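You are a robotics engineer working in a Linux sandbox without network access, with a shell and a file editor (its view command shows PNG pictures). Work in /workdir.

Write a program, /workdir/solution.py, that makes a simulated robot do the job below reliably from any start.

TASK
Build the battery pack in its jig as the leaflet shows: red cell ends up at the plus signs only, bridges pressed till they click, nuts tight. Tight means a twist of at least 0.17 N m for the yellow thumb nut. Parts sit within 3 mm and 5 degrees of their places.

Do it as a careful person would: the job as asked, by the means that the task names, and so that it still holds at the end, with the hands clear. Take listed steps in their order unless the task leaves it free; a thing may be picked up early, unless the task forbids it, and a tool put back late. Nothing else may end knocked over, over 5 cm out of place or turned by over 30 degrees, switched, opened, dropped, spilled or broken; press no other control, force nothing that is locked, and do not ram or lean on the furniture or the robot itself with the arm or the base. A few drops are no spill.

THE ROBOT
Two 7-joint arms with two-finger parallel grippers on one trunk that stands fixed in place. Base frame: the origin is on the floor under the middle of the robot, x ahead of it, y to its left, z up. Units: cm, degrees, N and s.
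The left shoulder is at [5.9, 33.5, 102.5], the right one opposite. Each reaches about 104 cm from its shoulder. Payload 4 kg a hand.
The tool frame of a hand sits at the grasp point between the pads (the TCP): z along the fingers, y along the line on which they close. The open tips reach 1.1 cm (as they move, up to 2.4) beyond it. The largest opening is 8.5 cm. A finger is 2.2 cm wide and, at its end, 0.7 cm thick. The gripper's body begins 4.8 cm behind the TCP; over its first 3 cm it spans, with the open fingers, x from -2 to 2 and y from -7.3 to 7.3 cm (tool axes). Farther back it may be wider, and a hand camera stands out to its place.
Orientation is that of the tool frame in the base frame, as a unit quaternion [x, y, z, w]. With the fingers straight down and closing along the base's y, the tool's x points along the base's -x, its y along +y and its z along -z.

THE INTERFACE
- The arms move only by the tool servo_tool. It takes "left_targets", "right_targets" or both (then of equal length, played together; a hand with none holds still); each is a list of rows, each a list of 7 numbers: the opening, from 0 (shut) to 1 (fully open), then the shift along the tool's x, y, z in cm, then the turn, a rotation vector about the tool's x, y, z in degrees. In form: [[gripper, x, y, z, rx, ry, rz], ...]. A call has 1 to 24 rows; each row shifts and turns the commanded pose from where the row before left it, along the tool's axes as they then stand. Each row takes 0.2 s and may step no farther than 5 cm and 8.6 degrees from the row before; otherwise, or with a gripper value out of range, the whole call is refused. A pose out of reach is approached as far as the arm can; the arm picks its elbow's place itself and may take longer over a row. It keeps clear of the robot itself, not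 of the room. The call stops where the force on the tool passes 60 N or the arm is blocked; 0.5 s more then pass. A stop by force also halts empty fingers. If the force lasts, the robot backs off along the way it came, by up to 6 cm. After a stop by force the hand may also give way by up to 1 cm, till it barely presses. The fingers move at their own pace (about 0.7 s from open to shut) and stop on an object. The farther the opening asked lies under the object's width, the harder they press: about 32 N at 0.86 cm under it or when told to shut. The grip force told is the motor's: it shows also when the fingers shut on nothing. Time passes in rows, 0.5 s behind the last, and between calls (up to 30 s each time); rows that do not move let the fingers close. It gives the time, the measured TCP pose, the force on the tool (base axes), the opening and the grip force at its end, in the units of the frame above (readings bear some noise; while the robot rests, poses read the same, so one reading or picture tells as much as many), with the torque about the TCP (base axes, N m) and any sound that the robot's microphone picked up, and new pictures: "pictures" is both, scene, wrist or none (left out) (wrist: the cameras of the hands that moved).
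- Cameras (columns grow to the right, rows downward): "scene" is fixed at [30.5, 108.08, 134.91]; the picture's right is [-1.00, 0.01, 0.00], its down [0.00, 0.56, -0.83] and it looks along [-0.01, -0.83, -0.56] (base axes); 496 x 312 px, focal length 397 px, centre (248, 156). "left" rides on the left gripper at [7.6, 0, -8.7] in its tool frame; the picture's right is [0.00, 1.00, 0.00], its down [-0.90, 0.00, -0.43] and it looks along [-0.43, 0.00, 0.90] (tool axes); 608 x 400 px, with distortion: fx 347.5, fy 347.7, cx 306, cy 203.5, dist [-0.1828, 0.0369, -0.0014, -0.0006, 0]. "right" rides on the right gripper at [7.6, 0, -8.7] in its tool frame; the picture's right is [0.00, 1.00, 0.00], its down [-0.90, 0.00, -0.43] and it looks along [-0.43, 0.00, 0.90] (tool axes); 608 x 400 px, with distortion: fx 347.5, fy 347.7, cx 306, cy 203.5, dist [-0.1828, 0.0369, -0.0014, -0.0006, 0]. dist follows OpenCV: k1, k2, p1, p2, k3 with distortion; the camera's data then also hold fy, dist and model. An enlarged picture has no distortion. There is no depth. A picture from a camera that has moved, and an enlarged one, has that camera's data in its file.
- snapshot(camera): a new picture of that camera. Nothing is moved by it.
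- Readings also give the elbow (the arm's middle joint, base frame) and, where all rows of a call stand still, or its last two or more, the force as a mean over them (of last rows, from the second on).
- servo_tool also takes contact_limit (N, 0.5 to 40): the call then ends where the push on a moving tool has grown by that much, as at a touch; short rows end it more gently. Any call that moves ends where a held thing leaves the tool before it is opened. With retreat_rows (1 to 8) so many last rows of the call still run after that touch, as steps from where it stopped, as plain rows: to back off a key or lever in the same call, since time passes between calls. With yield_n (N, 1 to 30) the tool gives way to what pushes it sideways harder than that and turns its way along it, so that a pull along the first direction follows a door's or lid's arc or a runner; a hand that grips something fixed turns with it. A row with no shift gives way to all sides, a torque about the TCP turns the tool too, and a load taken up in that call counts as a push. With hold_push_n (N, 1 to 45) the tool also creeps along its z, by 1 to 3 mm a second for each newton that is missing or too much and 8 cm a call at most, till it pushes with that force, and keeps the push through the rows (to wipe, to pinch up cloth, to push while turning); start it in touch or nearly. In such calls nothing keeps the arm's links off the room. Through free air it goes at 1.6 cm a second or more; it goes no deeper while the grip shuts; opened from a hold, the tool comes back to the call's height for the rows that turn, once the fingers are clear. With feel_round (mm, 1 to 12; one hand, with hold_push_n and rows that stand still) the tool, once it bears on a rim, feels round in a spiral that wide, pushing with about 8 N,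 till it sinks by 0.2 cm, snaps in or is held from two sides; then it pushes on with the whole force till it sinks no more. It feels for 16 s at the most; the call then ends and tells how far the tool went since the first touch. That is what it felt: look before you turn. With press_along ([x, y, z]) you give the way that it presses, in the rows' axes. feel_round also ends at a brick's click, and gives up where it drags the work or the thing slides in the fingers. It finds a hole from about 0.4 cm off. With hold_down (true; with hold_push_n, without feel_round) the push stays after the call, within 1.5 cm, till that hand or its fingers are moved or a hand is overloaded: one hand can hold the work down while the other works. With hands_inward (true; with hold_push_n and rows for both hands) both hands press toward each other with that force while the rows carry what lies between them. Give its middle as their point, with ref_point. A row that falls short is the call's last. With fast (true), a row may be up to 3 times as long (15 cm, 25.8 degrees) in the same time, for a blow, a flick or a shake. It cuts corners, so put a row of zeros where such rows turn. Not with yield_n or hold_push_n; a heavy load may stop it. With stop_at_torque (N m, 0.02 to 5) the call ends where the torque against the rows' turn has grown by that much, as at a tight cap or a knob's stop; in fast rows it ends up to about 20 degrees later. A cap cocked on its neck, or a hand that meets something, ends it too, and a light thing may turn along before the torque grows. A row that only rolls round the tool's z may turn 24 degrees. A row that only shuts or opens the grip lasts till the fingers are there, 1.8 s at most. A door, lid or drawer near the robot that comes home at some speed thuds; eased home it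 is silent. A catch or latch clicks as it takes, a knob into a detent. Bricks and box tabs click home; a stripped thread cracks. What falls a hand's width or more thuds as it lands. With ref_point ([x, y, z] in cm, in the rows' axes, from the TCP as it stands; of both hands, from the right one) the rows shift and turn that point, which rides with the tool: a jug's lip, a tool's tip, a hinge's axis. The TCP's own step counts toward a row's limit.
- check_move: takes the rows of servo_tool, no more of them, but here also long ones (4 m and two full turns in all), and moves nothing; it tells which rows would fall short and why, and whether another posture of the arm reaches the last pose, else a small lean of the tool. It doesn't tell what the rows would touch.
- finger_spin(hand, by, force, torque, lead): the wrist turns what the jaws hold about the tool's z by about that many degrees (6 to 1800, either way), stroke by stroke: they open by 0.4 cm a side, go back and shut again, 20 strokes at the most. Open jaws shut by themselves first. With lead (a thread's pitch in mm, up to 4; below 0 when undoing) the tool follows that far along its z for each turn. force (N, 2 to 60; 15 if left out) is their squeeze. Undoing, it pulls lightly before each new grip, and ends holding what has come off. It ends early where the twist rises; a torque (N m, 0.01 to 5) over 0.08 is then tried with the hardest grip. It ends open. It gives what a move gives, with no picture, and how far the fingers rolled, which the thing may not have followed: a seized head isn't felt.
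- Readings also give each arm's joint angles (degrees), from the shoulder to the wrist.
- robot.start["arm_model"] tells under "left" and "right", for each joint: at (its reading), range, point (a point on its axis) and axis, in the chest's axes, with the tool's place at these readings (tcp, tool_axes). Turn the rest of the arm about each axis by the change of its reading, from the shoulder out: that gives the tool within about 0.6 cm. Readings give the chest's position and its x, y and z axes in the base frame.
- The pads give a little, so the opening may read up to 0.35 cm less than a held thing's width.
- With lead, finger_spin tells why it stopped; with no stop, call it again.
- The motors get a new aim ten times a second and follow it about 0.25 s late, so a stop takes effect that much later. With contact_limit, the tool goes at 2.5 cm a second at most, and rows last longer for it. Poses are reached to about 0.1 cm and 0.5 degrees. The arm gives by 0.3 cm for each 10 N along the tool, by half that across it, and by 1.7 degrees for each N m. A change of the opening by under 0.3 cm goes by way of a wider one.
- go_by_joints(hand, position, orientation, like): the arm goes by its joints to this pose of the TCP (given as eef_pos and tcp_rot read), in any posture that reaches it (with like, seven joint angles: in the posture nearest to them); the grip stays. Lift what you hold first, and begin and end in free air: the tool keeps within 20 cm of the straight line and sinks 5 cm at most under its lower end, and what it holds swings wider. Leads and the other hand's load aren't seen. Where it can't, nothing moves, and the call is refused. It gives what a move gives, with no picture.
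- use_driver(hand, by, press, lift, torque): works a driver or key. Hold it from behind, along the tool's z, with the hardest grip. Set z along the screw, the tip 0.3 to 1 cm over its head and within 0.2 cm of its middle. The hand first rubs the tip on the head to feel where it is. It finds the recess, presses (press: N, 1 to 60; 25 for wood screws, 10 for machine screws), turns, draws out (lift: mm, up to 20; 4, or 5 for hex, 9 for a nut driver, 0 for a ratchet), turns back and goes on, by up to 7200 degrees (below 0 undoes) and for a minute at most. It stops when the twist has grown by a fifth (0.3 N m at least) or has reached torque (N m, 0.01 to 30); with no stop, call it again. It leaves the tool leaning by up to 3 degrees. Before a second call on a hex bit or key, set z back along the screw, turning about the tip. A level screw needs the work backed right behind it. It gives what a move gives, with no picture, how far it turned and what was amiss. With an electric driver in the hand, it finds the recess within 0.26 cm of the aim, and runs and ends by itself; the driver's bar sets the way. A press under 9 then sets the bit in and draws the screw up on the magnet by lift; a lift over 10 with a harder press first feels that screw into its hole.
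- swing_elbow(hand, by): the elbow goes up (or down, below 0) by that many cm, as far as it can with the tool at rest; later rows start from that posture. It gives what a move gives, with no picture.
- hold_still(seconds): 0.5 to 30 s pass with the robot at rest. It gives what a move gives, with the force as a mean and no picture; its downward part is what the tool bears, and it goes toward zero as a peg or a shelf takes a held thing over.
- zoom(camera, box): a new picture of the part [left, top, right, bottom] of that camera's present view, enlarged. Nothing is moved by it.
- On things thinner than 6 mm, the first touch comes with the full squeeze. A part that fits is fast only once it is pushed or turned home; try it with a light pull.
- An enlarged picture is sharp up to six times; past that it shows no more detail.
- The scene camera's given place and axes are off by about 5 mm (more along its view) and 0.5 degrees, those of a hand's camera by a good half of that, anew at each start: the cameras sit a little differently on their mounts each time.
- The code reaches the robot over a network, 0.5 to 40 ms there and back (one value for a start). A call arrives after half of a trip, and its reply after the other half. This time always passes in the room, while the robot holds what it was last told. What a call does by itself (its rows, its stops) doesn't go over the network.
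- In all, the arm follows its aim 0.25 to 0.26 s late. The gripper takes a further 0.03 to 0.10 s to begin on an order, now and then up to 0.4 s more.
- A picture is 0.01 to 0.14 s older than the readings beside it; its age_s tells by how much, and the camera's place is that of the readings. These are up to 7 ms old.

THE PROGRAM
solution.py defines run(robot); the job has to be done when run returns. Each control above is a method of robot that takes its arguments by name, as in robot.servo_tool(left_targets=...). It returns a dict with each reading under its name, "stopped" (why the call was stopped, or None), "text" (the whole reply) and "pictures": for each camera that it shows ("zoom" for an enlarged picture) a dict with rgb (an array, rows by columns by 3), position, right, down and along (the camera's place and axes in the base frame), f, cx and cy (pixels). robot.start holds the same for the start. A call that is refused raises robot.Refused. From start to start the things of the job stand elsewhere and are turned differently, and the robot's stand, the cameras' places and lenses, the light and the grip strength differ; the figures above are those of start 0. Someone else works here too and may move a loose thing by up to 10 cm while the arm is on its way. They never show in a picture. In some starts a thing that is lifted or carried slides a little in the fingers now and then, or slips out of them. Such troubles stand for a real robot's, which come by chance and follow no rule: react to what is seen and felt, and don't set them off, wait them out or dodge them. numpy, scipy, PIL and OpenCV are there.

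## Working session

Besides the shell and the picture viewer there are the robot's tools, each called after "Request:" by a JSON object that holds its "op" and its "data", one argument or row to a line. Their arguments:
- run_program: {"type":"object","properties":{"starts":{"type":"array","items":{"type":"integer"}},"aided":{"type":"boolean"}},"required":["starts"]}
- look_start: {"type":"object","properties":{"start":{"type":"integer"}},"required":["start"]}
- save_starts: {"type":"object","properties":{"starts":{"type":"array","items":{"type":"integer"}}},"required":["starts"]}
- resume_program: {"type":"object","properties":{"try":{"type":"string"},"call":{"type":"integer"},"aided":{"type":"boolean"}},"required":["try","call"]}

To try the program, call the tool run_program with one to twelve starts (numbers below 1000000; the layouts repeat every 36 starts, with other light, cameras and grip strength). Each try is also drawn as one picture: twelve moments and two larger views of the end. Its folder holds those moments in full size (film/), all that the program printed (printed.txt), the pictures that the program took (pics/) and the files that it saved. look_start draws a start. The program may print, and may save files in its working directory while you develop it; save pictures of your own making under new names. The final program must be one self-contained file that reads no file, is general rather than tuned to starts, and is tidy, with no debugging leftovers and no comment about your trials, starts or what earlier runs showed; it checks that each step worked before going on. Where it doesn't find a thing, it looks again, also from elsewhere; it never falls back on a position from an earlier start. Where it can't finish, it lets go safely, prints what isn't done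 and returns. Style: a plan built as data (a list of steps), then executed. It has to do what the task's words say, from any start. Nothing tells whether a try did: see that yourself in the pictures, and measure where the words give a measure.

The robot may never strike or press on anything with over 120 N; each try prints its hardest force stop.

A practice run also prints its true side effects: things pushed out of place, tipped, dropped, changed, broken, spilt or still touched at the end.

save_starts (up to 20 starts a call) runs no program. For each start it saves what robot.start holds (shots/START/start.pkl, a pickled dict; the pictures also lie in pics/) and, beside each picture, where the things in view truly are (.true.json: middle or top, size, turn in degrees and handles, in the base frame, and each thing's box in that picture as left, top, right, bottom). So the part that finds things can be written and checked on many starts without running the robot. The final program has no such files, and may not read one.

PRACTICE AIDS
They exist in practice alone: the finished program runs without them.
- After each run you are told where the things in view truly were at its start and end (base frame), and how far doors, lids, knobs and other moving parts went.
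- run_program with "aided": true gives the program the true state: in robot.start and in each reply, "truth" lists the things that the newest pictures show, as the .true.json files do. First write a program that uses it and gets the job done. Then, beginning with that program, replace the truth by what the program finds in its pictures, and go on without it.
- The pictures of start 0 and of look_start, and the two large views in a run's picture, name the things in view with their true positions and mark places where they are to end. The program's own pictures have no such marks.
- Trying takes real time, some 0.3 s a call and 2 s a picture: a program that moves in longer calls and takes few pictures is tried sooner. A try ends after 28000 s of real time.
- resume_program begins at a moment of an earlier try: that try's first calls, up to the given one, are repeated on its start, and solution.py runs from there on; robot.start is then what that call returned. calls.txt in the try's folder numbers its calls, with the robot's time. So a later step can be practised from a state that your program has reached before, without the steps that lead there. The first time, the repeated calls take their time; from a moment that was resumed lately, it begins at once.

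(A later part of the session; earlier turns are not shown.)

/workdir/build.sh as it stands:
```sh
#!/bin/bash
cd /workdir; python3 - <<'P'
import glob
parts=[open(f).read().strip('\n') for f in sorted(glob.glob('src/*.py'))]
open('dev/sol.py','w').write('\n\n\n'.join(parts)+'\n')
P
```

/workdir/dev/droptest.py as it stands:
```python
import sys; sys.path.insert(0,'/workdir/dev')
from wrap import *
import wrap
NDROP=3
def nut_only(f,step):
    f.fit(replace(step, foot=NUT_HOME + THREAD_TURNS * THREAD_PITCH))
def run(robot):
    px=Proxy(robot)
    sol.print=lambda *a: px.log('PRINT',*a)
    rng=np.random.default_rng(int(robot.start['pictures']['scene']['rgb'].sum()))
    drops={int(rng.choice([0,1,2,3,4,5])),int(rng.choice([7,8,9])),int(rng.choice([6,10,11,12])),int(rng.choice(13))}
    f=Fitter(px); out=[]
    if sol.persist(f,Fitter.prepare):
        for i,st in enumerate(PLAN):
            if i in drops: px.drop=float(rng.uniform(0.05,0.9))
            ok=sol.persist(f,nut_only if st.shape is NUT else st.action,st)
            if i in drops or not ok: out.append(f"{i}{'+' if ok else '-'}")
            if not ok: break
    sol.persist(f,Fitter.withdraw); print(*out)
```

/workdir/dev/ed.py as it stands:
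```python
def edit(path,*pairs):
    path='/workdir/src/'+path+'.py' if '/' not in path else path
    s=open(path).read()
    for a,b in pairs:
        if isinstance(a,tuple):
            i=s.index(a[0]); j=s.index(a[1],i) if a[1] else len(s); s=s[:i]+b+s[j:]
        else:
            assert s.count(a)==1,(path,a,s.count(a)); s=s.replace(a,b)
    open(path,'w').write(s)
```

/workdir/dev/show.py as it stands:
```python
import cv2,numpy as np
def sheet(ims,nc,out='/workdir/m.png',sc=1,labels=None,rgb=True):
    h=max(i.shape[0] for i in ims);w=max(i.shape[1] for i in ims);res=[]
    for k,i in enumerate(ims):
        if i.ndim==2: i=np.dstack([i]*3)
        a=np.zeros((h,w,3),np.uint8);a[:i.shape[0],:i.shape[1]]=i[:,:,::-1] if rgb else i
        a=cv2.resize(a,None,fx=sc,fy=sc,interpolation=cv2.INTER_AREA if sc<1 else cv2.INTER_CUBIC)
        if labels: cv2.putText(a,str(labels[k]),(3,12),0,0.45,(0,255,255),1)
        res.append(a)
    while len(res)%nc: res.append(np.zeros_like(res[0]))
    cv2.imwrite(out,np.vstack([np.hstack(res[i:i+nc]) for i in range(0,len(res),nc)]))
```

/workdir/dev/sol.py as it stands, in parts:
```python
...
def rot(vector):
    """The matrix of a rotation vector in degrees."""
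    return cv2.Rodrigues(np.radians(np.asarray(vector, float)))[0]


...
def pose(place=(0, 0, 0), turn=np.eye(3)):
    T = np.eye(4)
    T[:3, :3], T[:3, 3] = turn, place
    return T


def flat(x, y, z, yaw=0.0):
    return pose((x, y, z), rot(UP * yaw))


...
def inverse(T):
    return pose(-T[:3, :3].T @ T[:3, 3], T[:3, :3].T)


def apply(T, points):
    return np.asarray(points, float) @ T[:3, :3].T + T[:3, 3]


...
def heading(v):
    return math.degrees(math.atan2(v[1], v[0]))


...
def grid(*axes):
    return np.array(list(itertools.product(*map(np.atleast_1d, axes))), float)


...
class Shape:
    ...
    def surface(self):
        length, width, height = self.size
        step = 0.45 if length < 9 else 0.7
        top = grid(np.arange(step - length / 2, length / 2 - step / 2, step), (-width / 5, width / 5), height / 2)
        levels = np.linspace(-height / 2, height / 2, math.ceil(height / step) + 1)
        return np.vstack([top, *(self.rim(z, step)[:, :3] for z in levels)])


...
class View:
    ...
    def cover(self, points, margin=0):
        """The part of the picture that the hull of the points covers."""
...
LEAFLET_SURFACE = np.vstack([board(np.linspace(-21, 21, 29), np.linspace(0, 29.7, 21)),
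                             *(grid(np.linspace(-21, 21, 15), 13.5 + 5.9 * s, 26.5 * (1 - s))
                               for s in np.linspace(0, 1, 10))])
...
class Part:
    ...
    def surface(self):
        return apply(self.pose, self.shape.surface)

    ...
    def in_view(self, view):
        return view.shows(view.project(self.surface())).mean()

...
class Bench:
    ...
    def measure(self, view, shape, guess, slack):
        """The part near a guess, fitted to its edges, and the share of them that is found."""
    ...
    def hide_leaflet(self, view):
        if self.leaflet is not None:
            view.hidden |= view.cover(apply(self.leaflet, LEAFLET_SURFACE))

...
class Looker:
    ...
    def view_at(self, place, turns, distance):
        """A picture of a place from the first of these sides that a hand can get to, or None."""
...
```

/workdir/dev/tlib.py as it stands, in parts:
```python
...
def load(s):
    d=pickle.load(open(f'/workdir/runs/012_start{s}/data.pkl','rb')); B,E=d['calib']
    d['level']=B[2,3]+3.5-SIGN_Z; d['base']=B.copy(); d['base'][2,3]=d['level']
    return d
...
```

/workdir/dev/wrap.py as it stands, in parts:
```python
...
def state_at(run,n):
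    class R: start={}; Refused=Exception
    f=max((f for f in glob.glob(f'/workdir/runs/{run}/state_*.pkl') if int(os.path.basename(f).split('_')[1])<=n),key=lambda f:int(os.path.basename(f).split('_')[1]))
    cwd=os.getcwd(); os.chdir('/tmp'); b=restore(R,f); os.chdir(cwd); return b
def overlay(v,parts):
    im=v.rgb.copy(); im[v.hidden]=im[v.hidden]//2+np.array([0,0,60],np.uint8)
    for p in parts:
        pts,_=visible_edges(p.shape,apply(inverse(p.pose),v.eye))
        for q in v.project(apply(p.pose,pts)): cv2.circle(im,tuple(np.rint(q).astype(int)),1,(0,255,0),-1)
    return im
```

View /workdir/runs/025_start105/film.png

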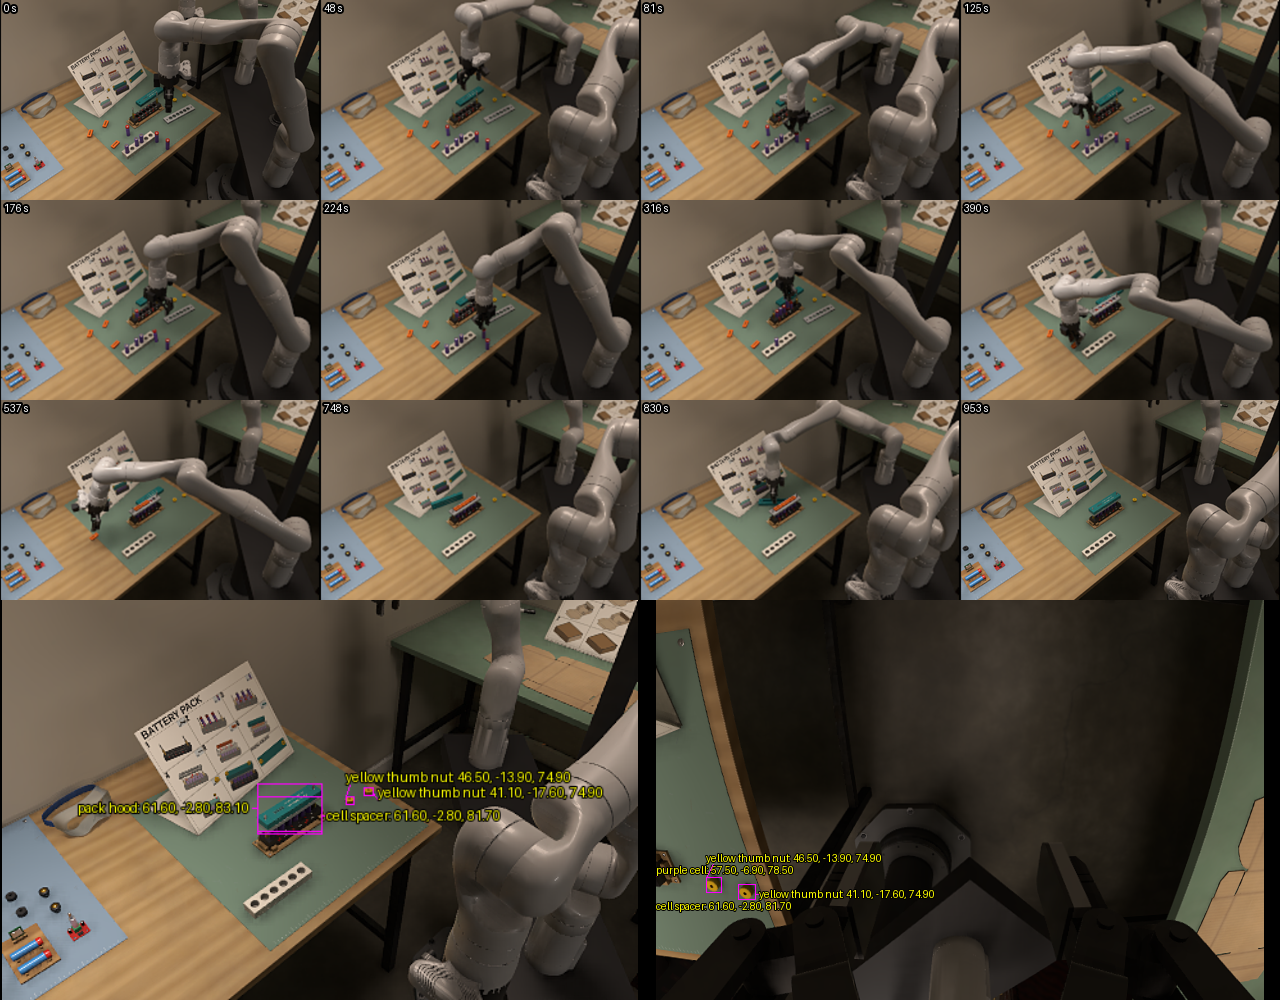

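```bash
cd /workdir; sed -n 24,42p runs/025_start105/log.txt | cut -c1-260; echo ...; sed -n 68,84p runs/025_start105/log.txt | cut -c1-260; echo; sed -n 30,42p runs/024_start121/log.txt | cut -c1-330; python3 - <<'P'
import pickle,glob
for f in sorted(glob.glob('/workdir/runs/025_start105/pic_*.pkl')):
    d=pickle.load(open(f,'rb')); print(f[-7:-4],[(t['centre'],t['yaw'],t['tilt']) for t in d['truth'] if 'hood' in t['name']],end='; ')
P
```

```text
[455 669s] take r servo_ 3  [53.71, -16.95, 79.7] F [0.3, -0.3, -0.4] M [-0.01, 0.07, 0.0] g 1.82 19.8 
[456 674s] put>travel r servo_ 24  [61.72, -14.47, 102.13] F [0.1, 0.4, -0.8] M [-0.03, 0.0, 0.0] g 1.82 19.6 
[457 679s] put>travel r servo_ 20  [67.56, -12.89, 94.59] F [-0.7, 0.3, 0.6] M [-0.01, -0.02, -0.04] g 1.82 20.0 
[459 680s] put>check_grip snapshot right pic 8
[459 680s]    LOAD slid hood pitch 45 fit [ 0.   -0.04 -0.57] turn 0.0 e 1.00 true [ 0.02  0.02 -0.03] 90
[459 680s]    LOAD full hood pitch 45 fit [ 0.18 -0.04 -0.54] turn -0.8 e 1.00 true [ 0.02  0.02 -0.03] 90
[460 681s] put r servo_ 2 {'contact_limit': 4} [67.46, -12.85, 93.98] F [-0.4, -1.1, -1.3] M [0.01, 0.03, -0.03] g 1.82 19.8 
[461 682s] put r servo_ 2 {'contact_limit': 4} [67.47, -12.74, 93.48] F [0.2, 0.0, -2.1] M [-0.01, -0.01, -0.03] g 1.82 19.8 
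[462 684s] put r servo_ 10 {'contact_limit': 4} [67.56, -12.78, 92.14] F [0.8, -0.7, 1.1] M [0.0, -0.02, -0.01] g 1.82 20.1 stopped in row 8 (right hand): the force on the tool changed by as much as was asked; the commanded pose now lies on the row's line, as 
[463 685s] let_go>grip r servo_ 1  [67.57, -12.83, 92.12] F [-0.6, -0.1, 0.6] M [0.01, 0.0, -0.02] g 2.86 0.1 
[464 686s] let_go r servo_ 3  [66.53, -14.58, 94.28] F [-1.3, -0.5, -0.8] M [-0.02, -0.02, 0.01] g 2.86 0.1 
[465 693s] approach>travel r servo_ 24  [61.96, -8.44, 90.03] F [0.4, -0.5, 0.8] M [0.0, -0.01, -0.03] g 5.27 0.0 
[466 693s] approach>travel r servo_ 1  [61.97, -8.52, 88.89] F [-0.9, -0.2, -1.2] M [-0.02, 0.0, 0.0] g 5.27 0.1 
[468 694s] approach>follow_part>look snapshot right pic 9
[469 699s] approach>stock>hunt>tour>view_at>travel r servo_ 19  [72.35, -10.61, 98.75] F [0.3, 0.2, 0.1] M [0.02, -0.03, -0.02] g 8.53 0.0 
[471 700s] approach>stock>hunt>tour>view_at snapshot right pic 10
[472 704s] approach>stock>hunt>examine>views_round>view_at>travel r servo_ 15  [61.35, -17.32, 91.27] F [-4.5, -2.4, 22.1] M [0.21, -0.61, -0.04] g 7.97 0.0 
[474 705s] approach>stock>hunt>examine>views_round>view_at snapshot right pic 11
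[475 708s] approach>stock>hunt>examine>views_round>view_at>travel r servo_ 12  [63.72, -14.62, 88.39] F [0.6, 1.1, -0.4] M [-0.01, -0.03, 0.02] g 8.52 0.1 
...
[511 772s] put>travel l servo_ 24  [67.88, -11.04, 99.92] F [0.1, -0.3, -1.1] M [0.06, 0.0, 0.0] g 1.78 20.0 
[512 773s] put>travel l servo_ 3  [67.87, -11.1, 94.99] F [-0.6, 0.2, -1.0] M [0.0, 0.01, -0.01] g 1.78 19.2 
[514 774s] put>check_grip snapshot left pic 22
[514 774s]    LOAD slid hood pitch 38 fit [ 0.   -0.01 -0.01] turn 0.0 e 0.77 true [-0.13 -0.01 -0.22] 90
[514 774s]    LOAD full hood pitch 38 fit [-0.11 -0.01 -0.01] turn -0.0 e 0.84 true [-0.13 -0.01 -0.22] 90
[515 775s] put l servo_ 3 {'contact_limit': 4} [68.04, -11.13, 93.55] F [-0.2, -0.5, -0.7] M [0.02, -0.01, -0.01] g 1.78 19.6 
[516 776s] put l servo_ 2 {'contact_limit': 4} [67.93, -11.02, 93.03] F [-1.0, -0.3, -0.6] M [0.01, -0.06, 0.02] g 1.78 19.2 
[517 778s] put l servo_ 10 {'contact_limit': 4} [68.08, -11.04, 92.47] F [0.3, 0.2, 0.9] M [0.04, 0.03, -0.01] g 1.78 19.3 stopped in row 5 (left hand): the force on the tool changed by as much as was asked; the commanded pose now lies on the row's line, as fa
[518 779s] let_go>grip l servo_ 1  [68.06, -10.93, 92.51] F [0.4, 0.4, 0.3] M [-0.03, -0.02, 0.0] g 2.91 0.0 
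[519 780s] let_go l servo_ 3  [68.05, -9.29, 94.63] F [-0.2, -0.2, -0.3] M [0.01, 0.01, -0.03] g 2.91 0.1 
[520 788s] approach>travel l servo_ 24  [64.86, -11.04, 95.75] F [0.0, -0.4, 0.1] M [-0.01, 0.03, -0.02] g 5.28 0.0 
[521 792s] approach>travel l servo_ 21  [61.11, -11.89, 88.87] F [0.1, 1.4, -0.8] M [0.01, -0.03, -0.02] g 5.28 0.1 
[523 794s] approach>follow_part>look snapshot left pic 23
[524 798s] approach>stock>hunt>tour>view_at>travel l servo_ 20  [67.44, -11.64, 99.3] F [0.1, 0.2, 0.1] M [-0.03, 0.02, 0.01] g 8.52 0.1 
[526 799s] approach>stock>hunt>tour>view_at snapshot left pic 24
[527 803s] approach>stock>hunt>examine>views_round>view_at>travel l servo_ 15  [62.3, -11.71, 91.04] F [-3.8, 1.2, 17.7] M [-0.21, -0.29, 0.0] g 7.94 0.0 
[529 804s] approach>stock>hunt>examine>views_round>view_at snapshot left pic 25

[625 978s] put l servo_ 2 {'contact_limit': 4} [47.19, 5.3, 92.99] F [-0.3, 0.3, -0.3] M [-0.03, -0.01, 0.02] g 3.99 21.7 
[626 980s] put l servo_ 10 {'contact_limit': 4} [47.24, 5.26, 92.09] F [-0.3, 1.0, -0.9] M [-0.01, -0.04, -0.02] g 3.99 22.7 stopped in row 6 (left hand): the force on the tool changed by as much as was asked; the commanded pose now lies on the row's line, as far along as the tool got
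[627 981s] let_go>grip l servo_ 1  [47.24, 5.26, 92.09] F [0.1, -0.1, -0.7] M [0.01, 0.01, -0.02] g 5.05 0.1 
[628 982s] let_go l servo_ 3  [46.46, 6.81, 94.19] F [-1.1, -0.2, -0.6] M [0.02, 0.01, 0.0] g 5.05 0.1 
[629 988s] approach>travel l servo_ 24  [48.45, 3.08, 102.61] F [-0.3, -0.3, -0.6] M [0.05, 0.04, 0.01] g 5.25 0.1 
[630 990s] approach>travel l servo_ 13  [47.95, 2.52, 104.93] F [-0.6, -0.6, 1.2] M [-0.03, -0.02, 0.0] g 5.25 0.0 left hand out of reach, approached as far as the arm can: row 5 (row 5: joint 6 at its end (1 is at the shoulder); short by 0.6 cm and 7.0 degrees)
[630 990s] PRINT Trouble: the left hand fell short: out of reach.
[630 990s] TROUBLE the left hand fell short: out of reach
[631 991s] recover l servo_ 1  [47.85, 2.61, 105.29] F [0.2, -0.1, 1.0] M [0.02, -0.05, -0.05] g 5.25 0.1 left hand out of reach, approached as far as the arm can: row 1 (row 1: joint 6 at its end (1 is at the shoulder); short by 1.6 cm and 0.0 degrees)
[632 995s] recover>unwind l go_by_ 0 {'position': [35.0, 64.0, 108.0], 'like': [-46, 16, 0, 80, 0, 84, 0], 'orientation': [0.9205048534524404, 0.39073112848927377, 0.0, 0.0]} [35.01, 64.01, 108.02] F [0.2, 0.2, 0.2] M [0.0, 0.01, -0.02] g 5.25 0.0 
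[633 1002s] approach>travel r servo_ 23  [51.76, -2.72, 88.24] F [0.2, 1.0, -0.5] M [-0.02, 0.0, 0.0] g 5.29 0.1 
[635 1003s] approach>follow_part>look snapshot right pic 9
[636 1005s] approach r servo_ 3 {'contact_limit': 6} [50.12, 0.19, 85.91] F [0.3, -0.5, 0.4] M [0.01, -0.02, 0.01] g 5.29 0.0 
432 [([61.5, -12.5, 76.2], 29.0, 90)]; 435 [([61.5, -12.5, 76.2], 29.0, 90)]; 438 [([61.5, -12.5, 76.2], 29.0, 90)]; 441 [([61.5, -12.5, 76.2], 29.0, 90)]; 444 [([61.5, -12.5, 76.2], 29.0, 90)]; 448 [([61.5, -12.5, 76.2], 29.0, 90)]; 451 [([61.5, -12.5, 76.2], 29.0, 90)]; 459 [([68.1, -12.0, 85.7], 29.0, 90)]; 468 [([68.2, -12.0, 83.2], -30.0, 90)]; 471 [([68.2, -12.0, 83.2], -30.0, 90)]; 474 [([65.9, -15.0, 83.2], 29.0, 86)]; 477 [([72.0, -11.9, 76.2], 31.0, 90)]; 480 [([72.0, -11.9, 76.2], 31.0, 90)]; 483 [([72.0, -11.9, 76.2], 31.0, 90)]; 486 [([72.0, -11.9, 76.2], 31.0, 90)]; 489 [([72.0, -11.9, 76.2], 31.0, 90)]; 492 [([72.0, -11.9, 76.2], 31.0, 90)]; 495 [([72.0, -11.9, 76.2], 31.0, 90)]; 498 [([72.0, -11.9, 76.2], 31.0, 90)]; 503 [([72.0, -11.9, 76.2], 31.0, 90)]; 506 [([72.0, -11.9, 76.2], 31.0, 90)]; 514 [([67.9, -11.9, 85.7], -155.0, 90)]; 523 [([67.9, -11.8, 83.2], 0.0, 90)]; 526 [([67.9, -11.8, 83.2], 0.0, 90)]; 529 [([65.7, -11.9, 83.2], -4.0, 107)]; 532 [([67.7, -11.5, 75.4], 0.0, 178)]; 535 [([67.7, -11.5, 75.4], 0.0, 178)]; 538 [([67.7, -11.5, 75.4], 0.0, 178)]; 542 [([67.7, -11.5, 75.4], 0.0, 178)]; 545 [([67.7, -11.5, 75.4], 0.0, 178)]; 552 [([64.0, -16.0, 77.9], 30.0, 178)]; 562 []; 565 []; 573 [([64.0, -20.0, 85.6], -138.0, 90)]; 582 [([64.0, -20.1, 83.2], 90.0, 90)]; 585 [([64.0, -20.1, 83.2], 90.0, 90)]; 593 [([72.0, -8.0, 77.7], 60.0, 0)]; 601 [([72.2, -7.9, 75.1], 60.0, 0)]; 604 [([72.2, -7.9, 75.1], 60.0, 0)]; 611 [([61.6, -3.0, 87.9], 46.0, 0)]; 618 [([61.6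, -2.8, 83.1], 45.0, 0)]; 
```

```bash
cd /workdir; cat > /tmp/t6.py <<'P'
import sys; sys.path.insert(0,'/workdir/dev')
from straytest import *
ims=[]
b=state_at('025_start105',468)
for n,c,yaw in ((468,(68.2,-12,83.2),29),(523,(67.9,-11.8,83.2),-155),(582,(64,-20.1,83.2),-138)):
    v,d=view_at('025_start105',n); b.bench.hide_leaflet(v)
    best=max((b.bench.measure(v,HOOD,flat(*c,y)@pose(turn=rot((0,90,0))),0.6) for y in range(0,360,30)),key=lambda r:r[1])
    print(n,best[1],best[0].in_view(v),best[0].place,heading(best[0].pose[:3,1]))
    ims.append(overlay(v,[best[0]]))
sheet(ims,2)
P
python3 /tmp/t6.py
```

```text
468 0.5695791244506836 0.29411764705882354 [ 68.28 -12.12  83.18] -120.12585619731261
523 1.0 0.3431372549019608 [ 67.96 -11.77  83.18] -90.11759822355977
582 0.975806474685669 0.8954248366013072 [ 64.05 -20.03  83.18] 0.7709989373139351
```

View /workdir/m.png

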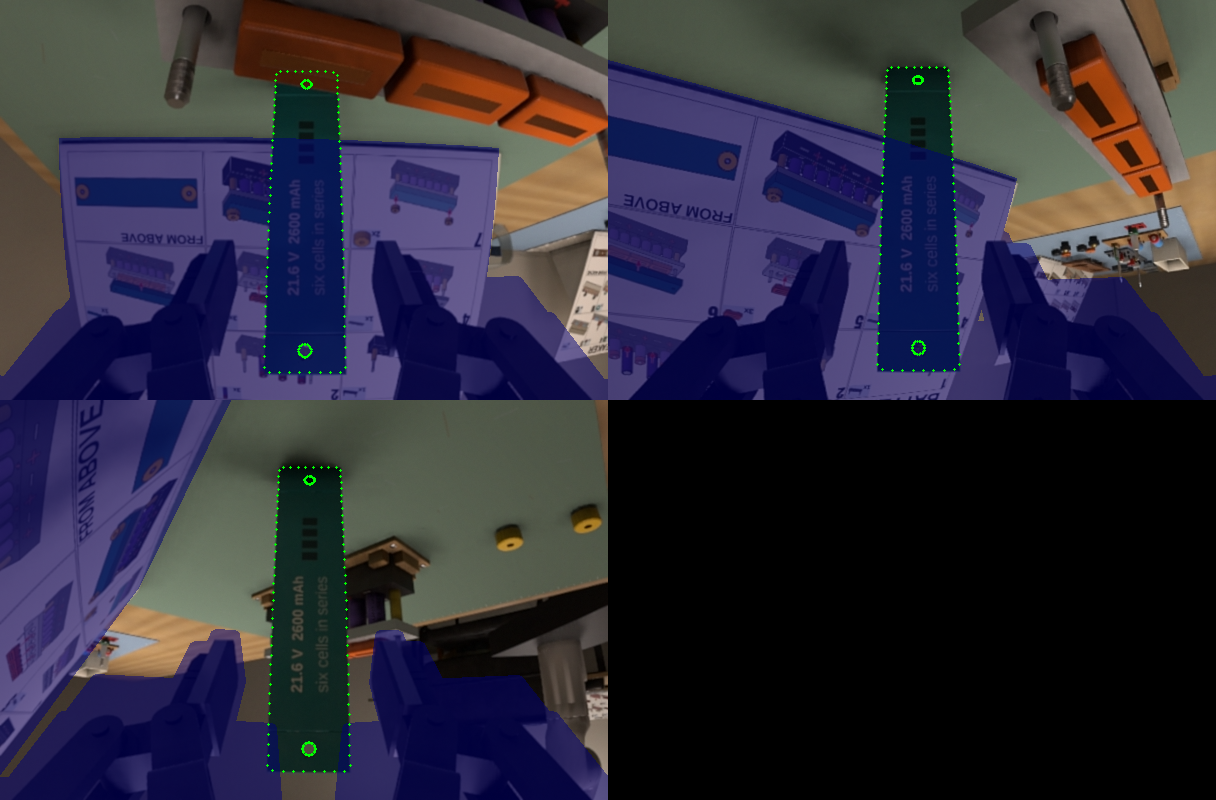

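```bash
cd /workdir; python3 - <<'P'
import sys; sys.path.insert(0,'dev')
from ed import edit
edit('50_bench',
('''    def hide_leaflet(self, view):
        if self.leaflet is not None:
            view.hidden |= view.cover(apply(self.leaflet, LEAFLET_SURFACE))
''','''    def hide_leaflet(self, view):
        """Leave the leaflet's drawings out of a picture, but not the parts that stand before them."""
        if self.leaflet is not None:
            covered = view.cover(apply(self.leaflet, LEAFLET_SURFACE))
            for part in self.loose:
                if (apply(inverse(self.leaflet), (view.eye, part.place)) @ LEAFLET_SLANT[:, 2] > 0).all():
                    covered &= ~view.cover(part.surface(), 2)
            view.hidden |= covered
'''))
edit('41_spot',
('''

def board(across, up):''','''
LEAFLET_SLANT = rot((63, 0, 0))


def board(across, up):'''),
("grid(across, up, 0) @ rot((63, 0, 0)).T","grid(across, up, 0) @ LEAFLET_SLANT.T"))
P
./build.sh; sed -n 55,66p src/41_spot.py
```

```text
    Rest(NUT, np.eye(3), 0.7, 0.25, np.zeros(1), [
        Probe(ring(0.75, 1.4), ("yellow",)), Probe(ring(1.7, 1.1, 14), ("yellow",), shown=False),
        Probe(ring(2.3, 0.5, 14), TABLE, 0.45)]),
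    bar_rest(SPACER, Probe(grid(POCKETS, (-0.3, 0.3), 0.7), ("pale",), 0.6, False)),
    bar_rest(HOOD),
    bar_rest(RACK),
]
BASE_REST = Rest(BASE, np.eye(3), 0.0, 0.7, np.arange(0, 180, 4.0), [
    Probe(grid((-8, 0, 8), (-1.5, 1.5), 2), ("mat", "teal", "pale"), 0.7, False),
    Probe(border(26, 12, 0, 3.0), ("mat",), 0.6), Probe(border(16.6, 2.4, SIGN_Z, 1.0), ("dark", "red"), 0.5),
    Probe(border(19.6, 5.6, 1.0, 1.2), ("mat",), shown=False), Probe(border(22.6, 8.2, 0.3, 1.2), ("mat",), 0.9)])
```

Request:
{"op": "resume_program", "data": {
  "try": "023_start105",
  "call": 426,
  "aided": true
}}

```text
start 105: the program ran to its end; ended at 750 s after 81 calls; force stops 0; side effects: none; picture: runs/026_start105/film.png
truly, at the start (base frame, cm): purple cell middle [50.3, 18.5, 77.4], turned -70.0 degrees; purple cell middle [68.2, 22.3, 77.8], turned -135.0 degrees; purple cell middle [55.3, 14.4, 77.4], turned 143.0 degrees; purple cell middle [64.3, 18.3, 77.8], turned -135.0 degrees; purple cell middle [69.2, 10.6, 77.4], turned 20.0 degrees; purple cell middle [62.3, 16.3, 77.8], turned -135.0 degrees; cell spacer middle [44.2, -3.6, 74.7], turned 37.0 degrees; pack hood middle [60.0, -16.8, 75.1], turned 48.0 degrees; link bridge middle [74.5, 17.3, 74.9], turned -123.0 degrees; link bridge middle [81.2, 4.5, 74.9], turned -100.0 degrees; link bridge middle [87.7, 10.6, 74.9], turned -93.0 degrees; yellow thumb nut middle [46.5, -13.9, 74.9], turned 152.0 degrees; yellow thumb nut middle [41.1, -17.6, 74.9], turned -124.0 degrees; pack base middle [61.5, -2.8, 79.9], turned -135.0 degrees
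truly, at the end (base frame, cm): purple cell middle [57.5, -6.9, 78.5], turned -165.0 degrees; cell spacer middle [61.5, -2.8, 81.7], turned 45.0 degrees; pack hood middle [61.6, -2.8, 83.1], turned 45.0 degrees; yellow thumb nut middle [46.5, -13.9, 74.9], turned 152.0 degrees; yellow thumb nut middle [41.1, -17.6, 74.9], turned -124.0 degrees
True
```

```bash
cd /workdir; grep -n "TROUBLE\|AFTER DROP\|LOAD slid\|SEATED\|DONE" runs/026_start105/log.txt | cut -c1-200; python3 dev/lint.py; cat dev/sumd.sh; cat dev/sumr.sh
```

```text
1:[426 0s] TROUBLE the hood slipped out of the fingers
15:[444 641s] AFTER DROP hood [61.28 -5.9  89.73] [('hood', [61.5, -12.5, 76.2], 29.0, 90)] lacks 0
28:[459 679s]    LOAD slid hood pitch 45 fit [ 0.   -0.03 -1.03] turn 0.0 e 1.00 true [-0.13  0.02 -0.44] 90
46:[478 710s]    LOAD slid hood pitch 61 fit [-0.   -0.07 -0.02] turn 0.0 e 1.00 true [ 0.01 -0.    0.03] 0
63:[496 734s]    LOAD slid hood pitch 0 fit [-0.   -0.04 -0.  ] turn 0.0 e 0.96 true [-0.14  0.   -0.  ] 1
71:[503 743s]    SEATED 0.87 [-0.01  0.01 -0.01]
72:[503 743s] DONE 10 real 164 [[20, 54, -21, 55, 18, 73, 7], [-22, 17, 34, 83, -10, 83, 11]]
77:[507 750s] DONE withdraw real 169 [[-42, 15, 7, 82, -2, 83, 3], [-22, 17, 34, 83, -10, 83, 11]]
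UNDEFINED top x
UNDEFINED top y
UNDEFINED top angle
UNDEFINED top z
unknown attrs set()
long lines []
#!/bin/bash
# drop summary of a batch: dropped part's true pose, and steps
for d in /workdir/runs/$1_*; do python3 - $d <<'P'
import sys,re,ast
d=sys.argv[1]; out=[]; last=0
for l in open(d+'/log.txt'):
    m=re.match(r'\[(\d+) (\d+)s\] (.*)',l)
    if not m: continue
    n,t,x=m.groups()
    if x.startswith('TROUBLE'): out.append(f'\n  {n}:'+x[12:50].replace('slipped out of the fingers','slip'))
    elif x.startswith('AFTER DROP'):
        L=ast.literal_eval(x[x.index('[('):x.rindex(']')+1]) if '[(' in x else []
        odd=[(c,t) for _,c,_,t in L if 4<t<176 or (t>170 and 'cell' not in x[:17])]
        out.append(f'-> {n} {odd} {x[x.rindex("lacks"):]}')
    elif x.startswith(('DONE','FAILED')):
        w=x.split(); out.append(f"{w[1][:4]}{'+' if w[0]=='DONE' else ' FAILED'}{int(t)-last}" if int(t)-last>45 or w[0]!='DONE' else w[1][:2]); last=int(t)
    elif 'REFUSED' in x: out.append('REFUSED')
print('==',d.split('/')[-1],' '.join(out))
P
done
#!/bin/bash
# summary of a batch
for d in /workdir/runs/$1_*; do echo "== $(basename $d) $(grep -c . $d/calls.txt) calls; $(grep -E 'DONE|FAILED' $d/log.txt | tail -1 | cut -d' ' -f1-6)"; grep -E 'TROUBLE|AFTER|FAILED|REFUSED|swing_' $d/log.txt | sed -E "s/, /,/g; s/'//g; s/  +/ /g" | cut -c1-${2:-150} | head -${3:-8}; done
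```

```bash
cd /workdir; cat > solution.py <<'P'
import sys; sys.path.insert(0,'/workdir/dev')
from droptest import run
P
```

```text
(no output)
```

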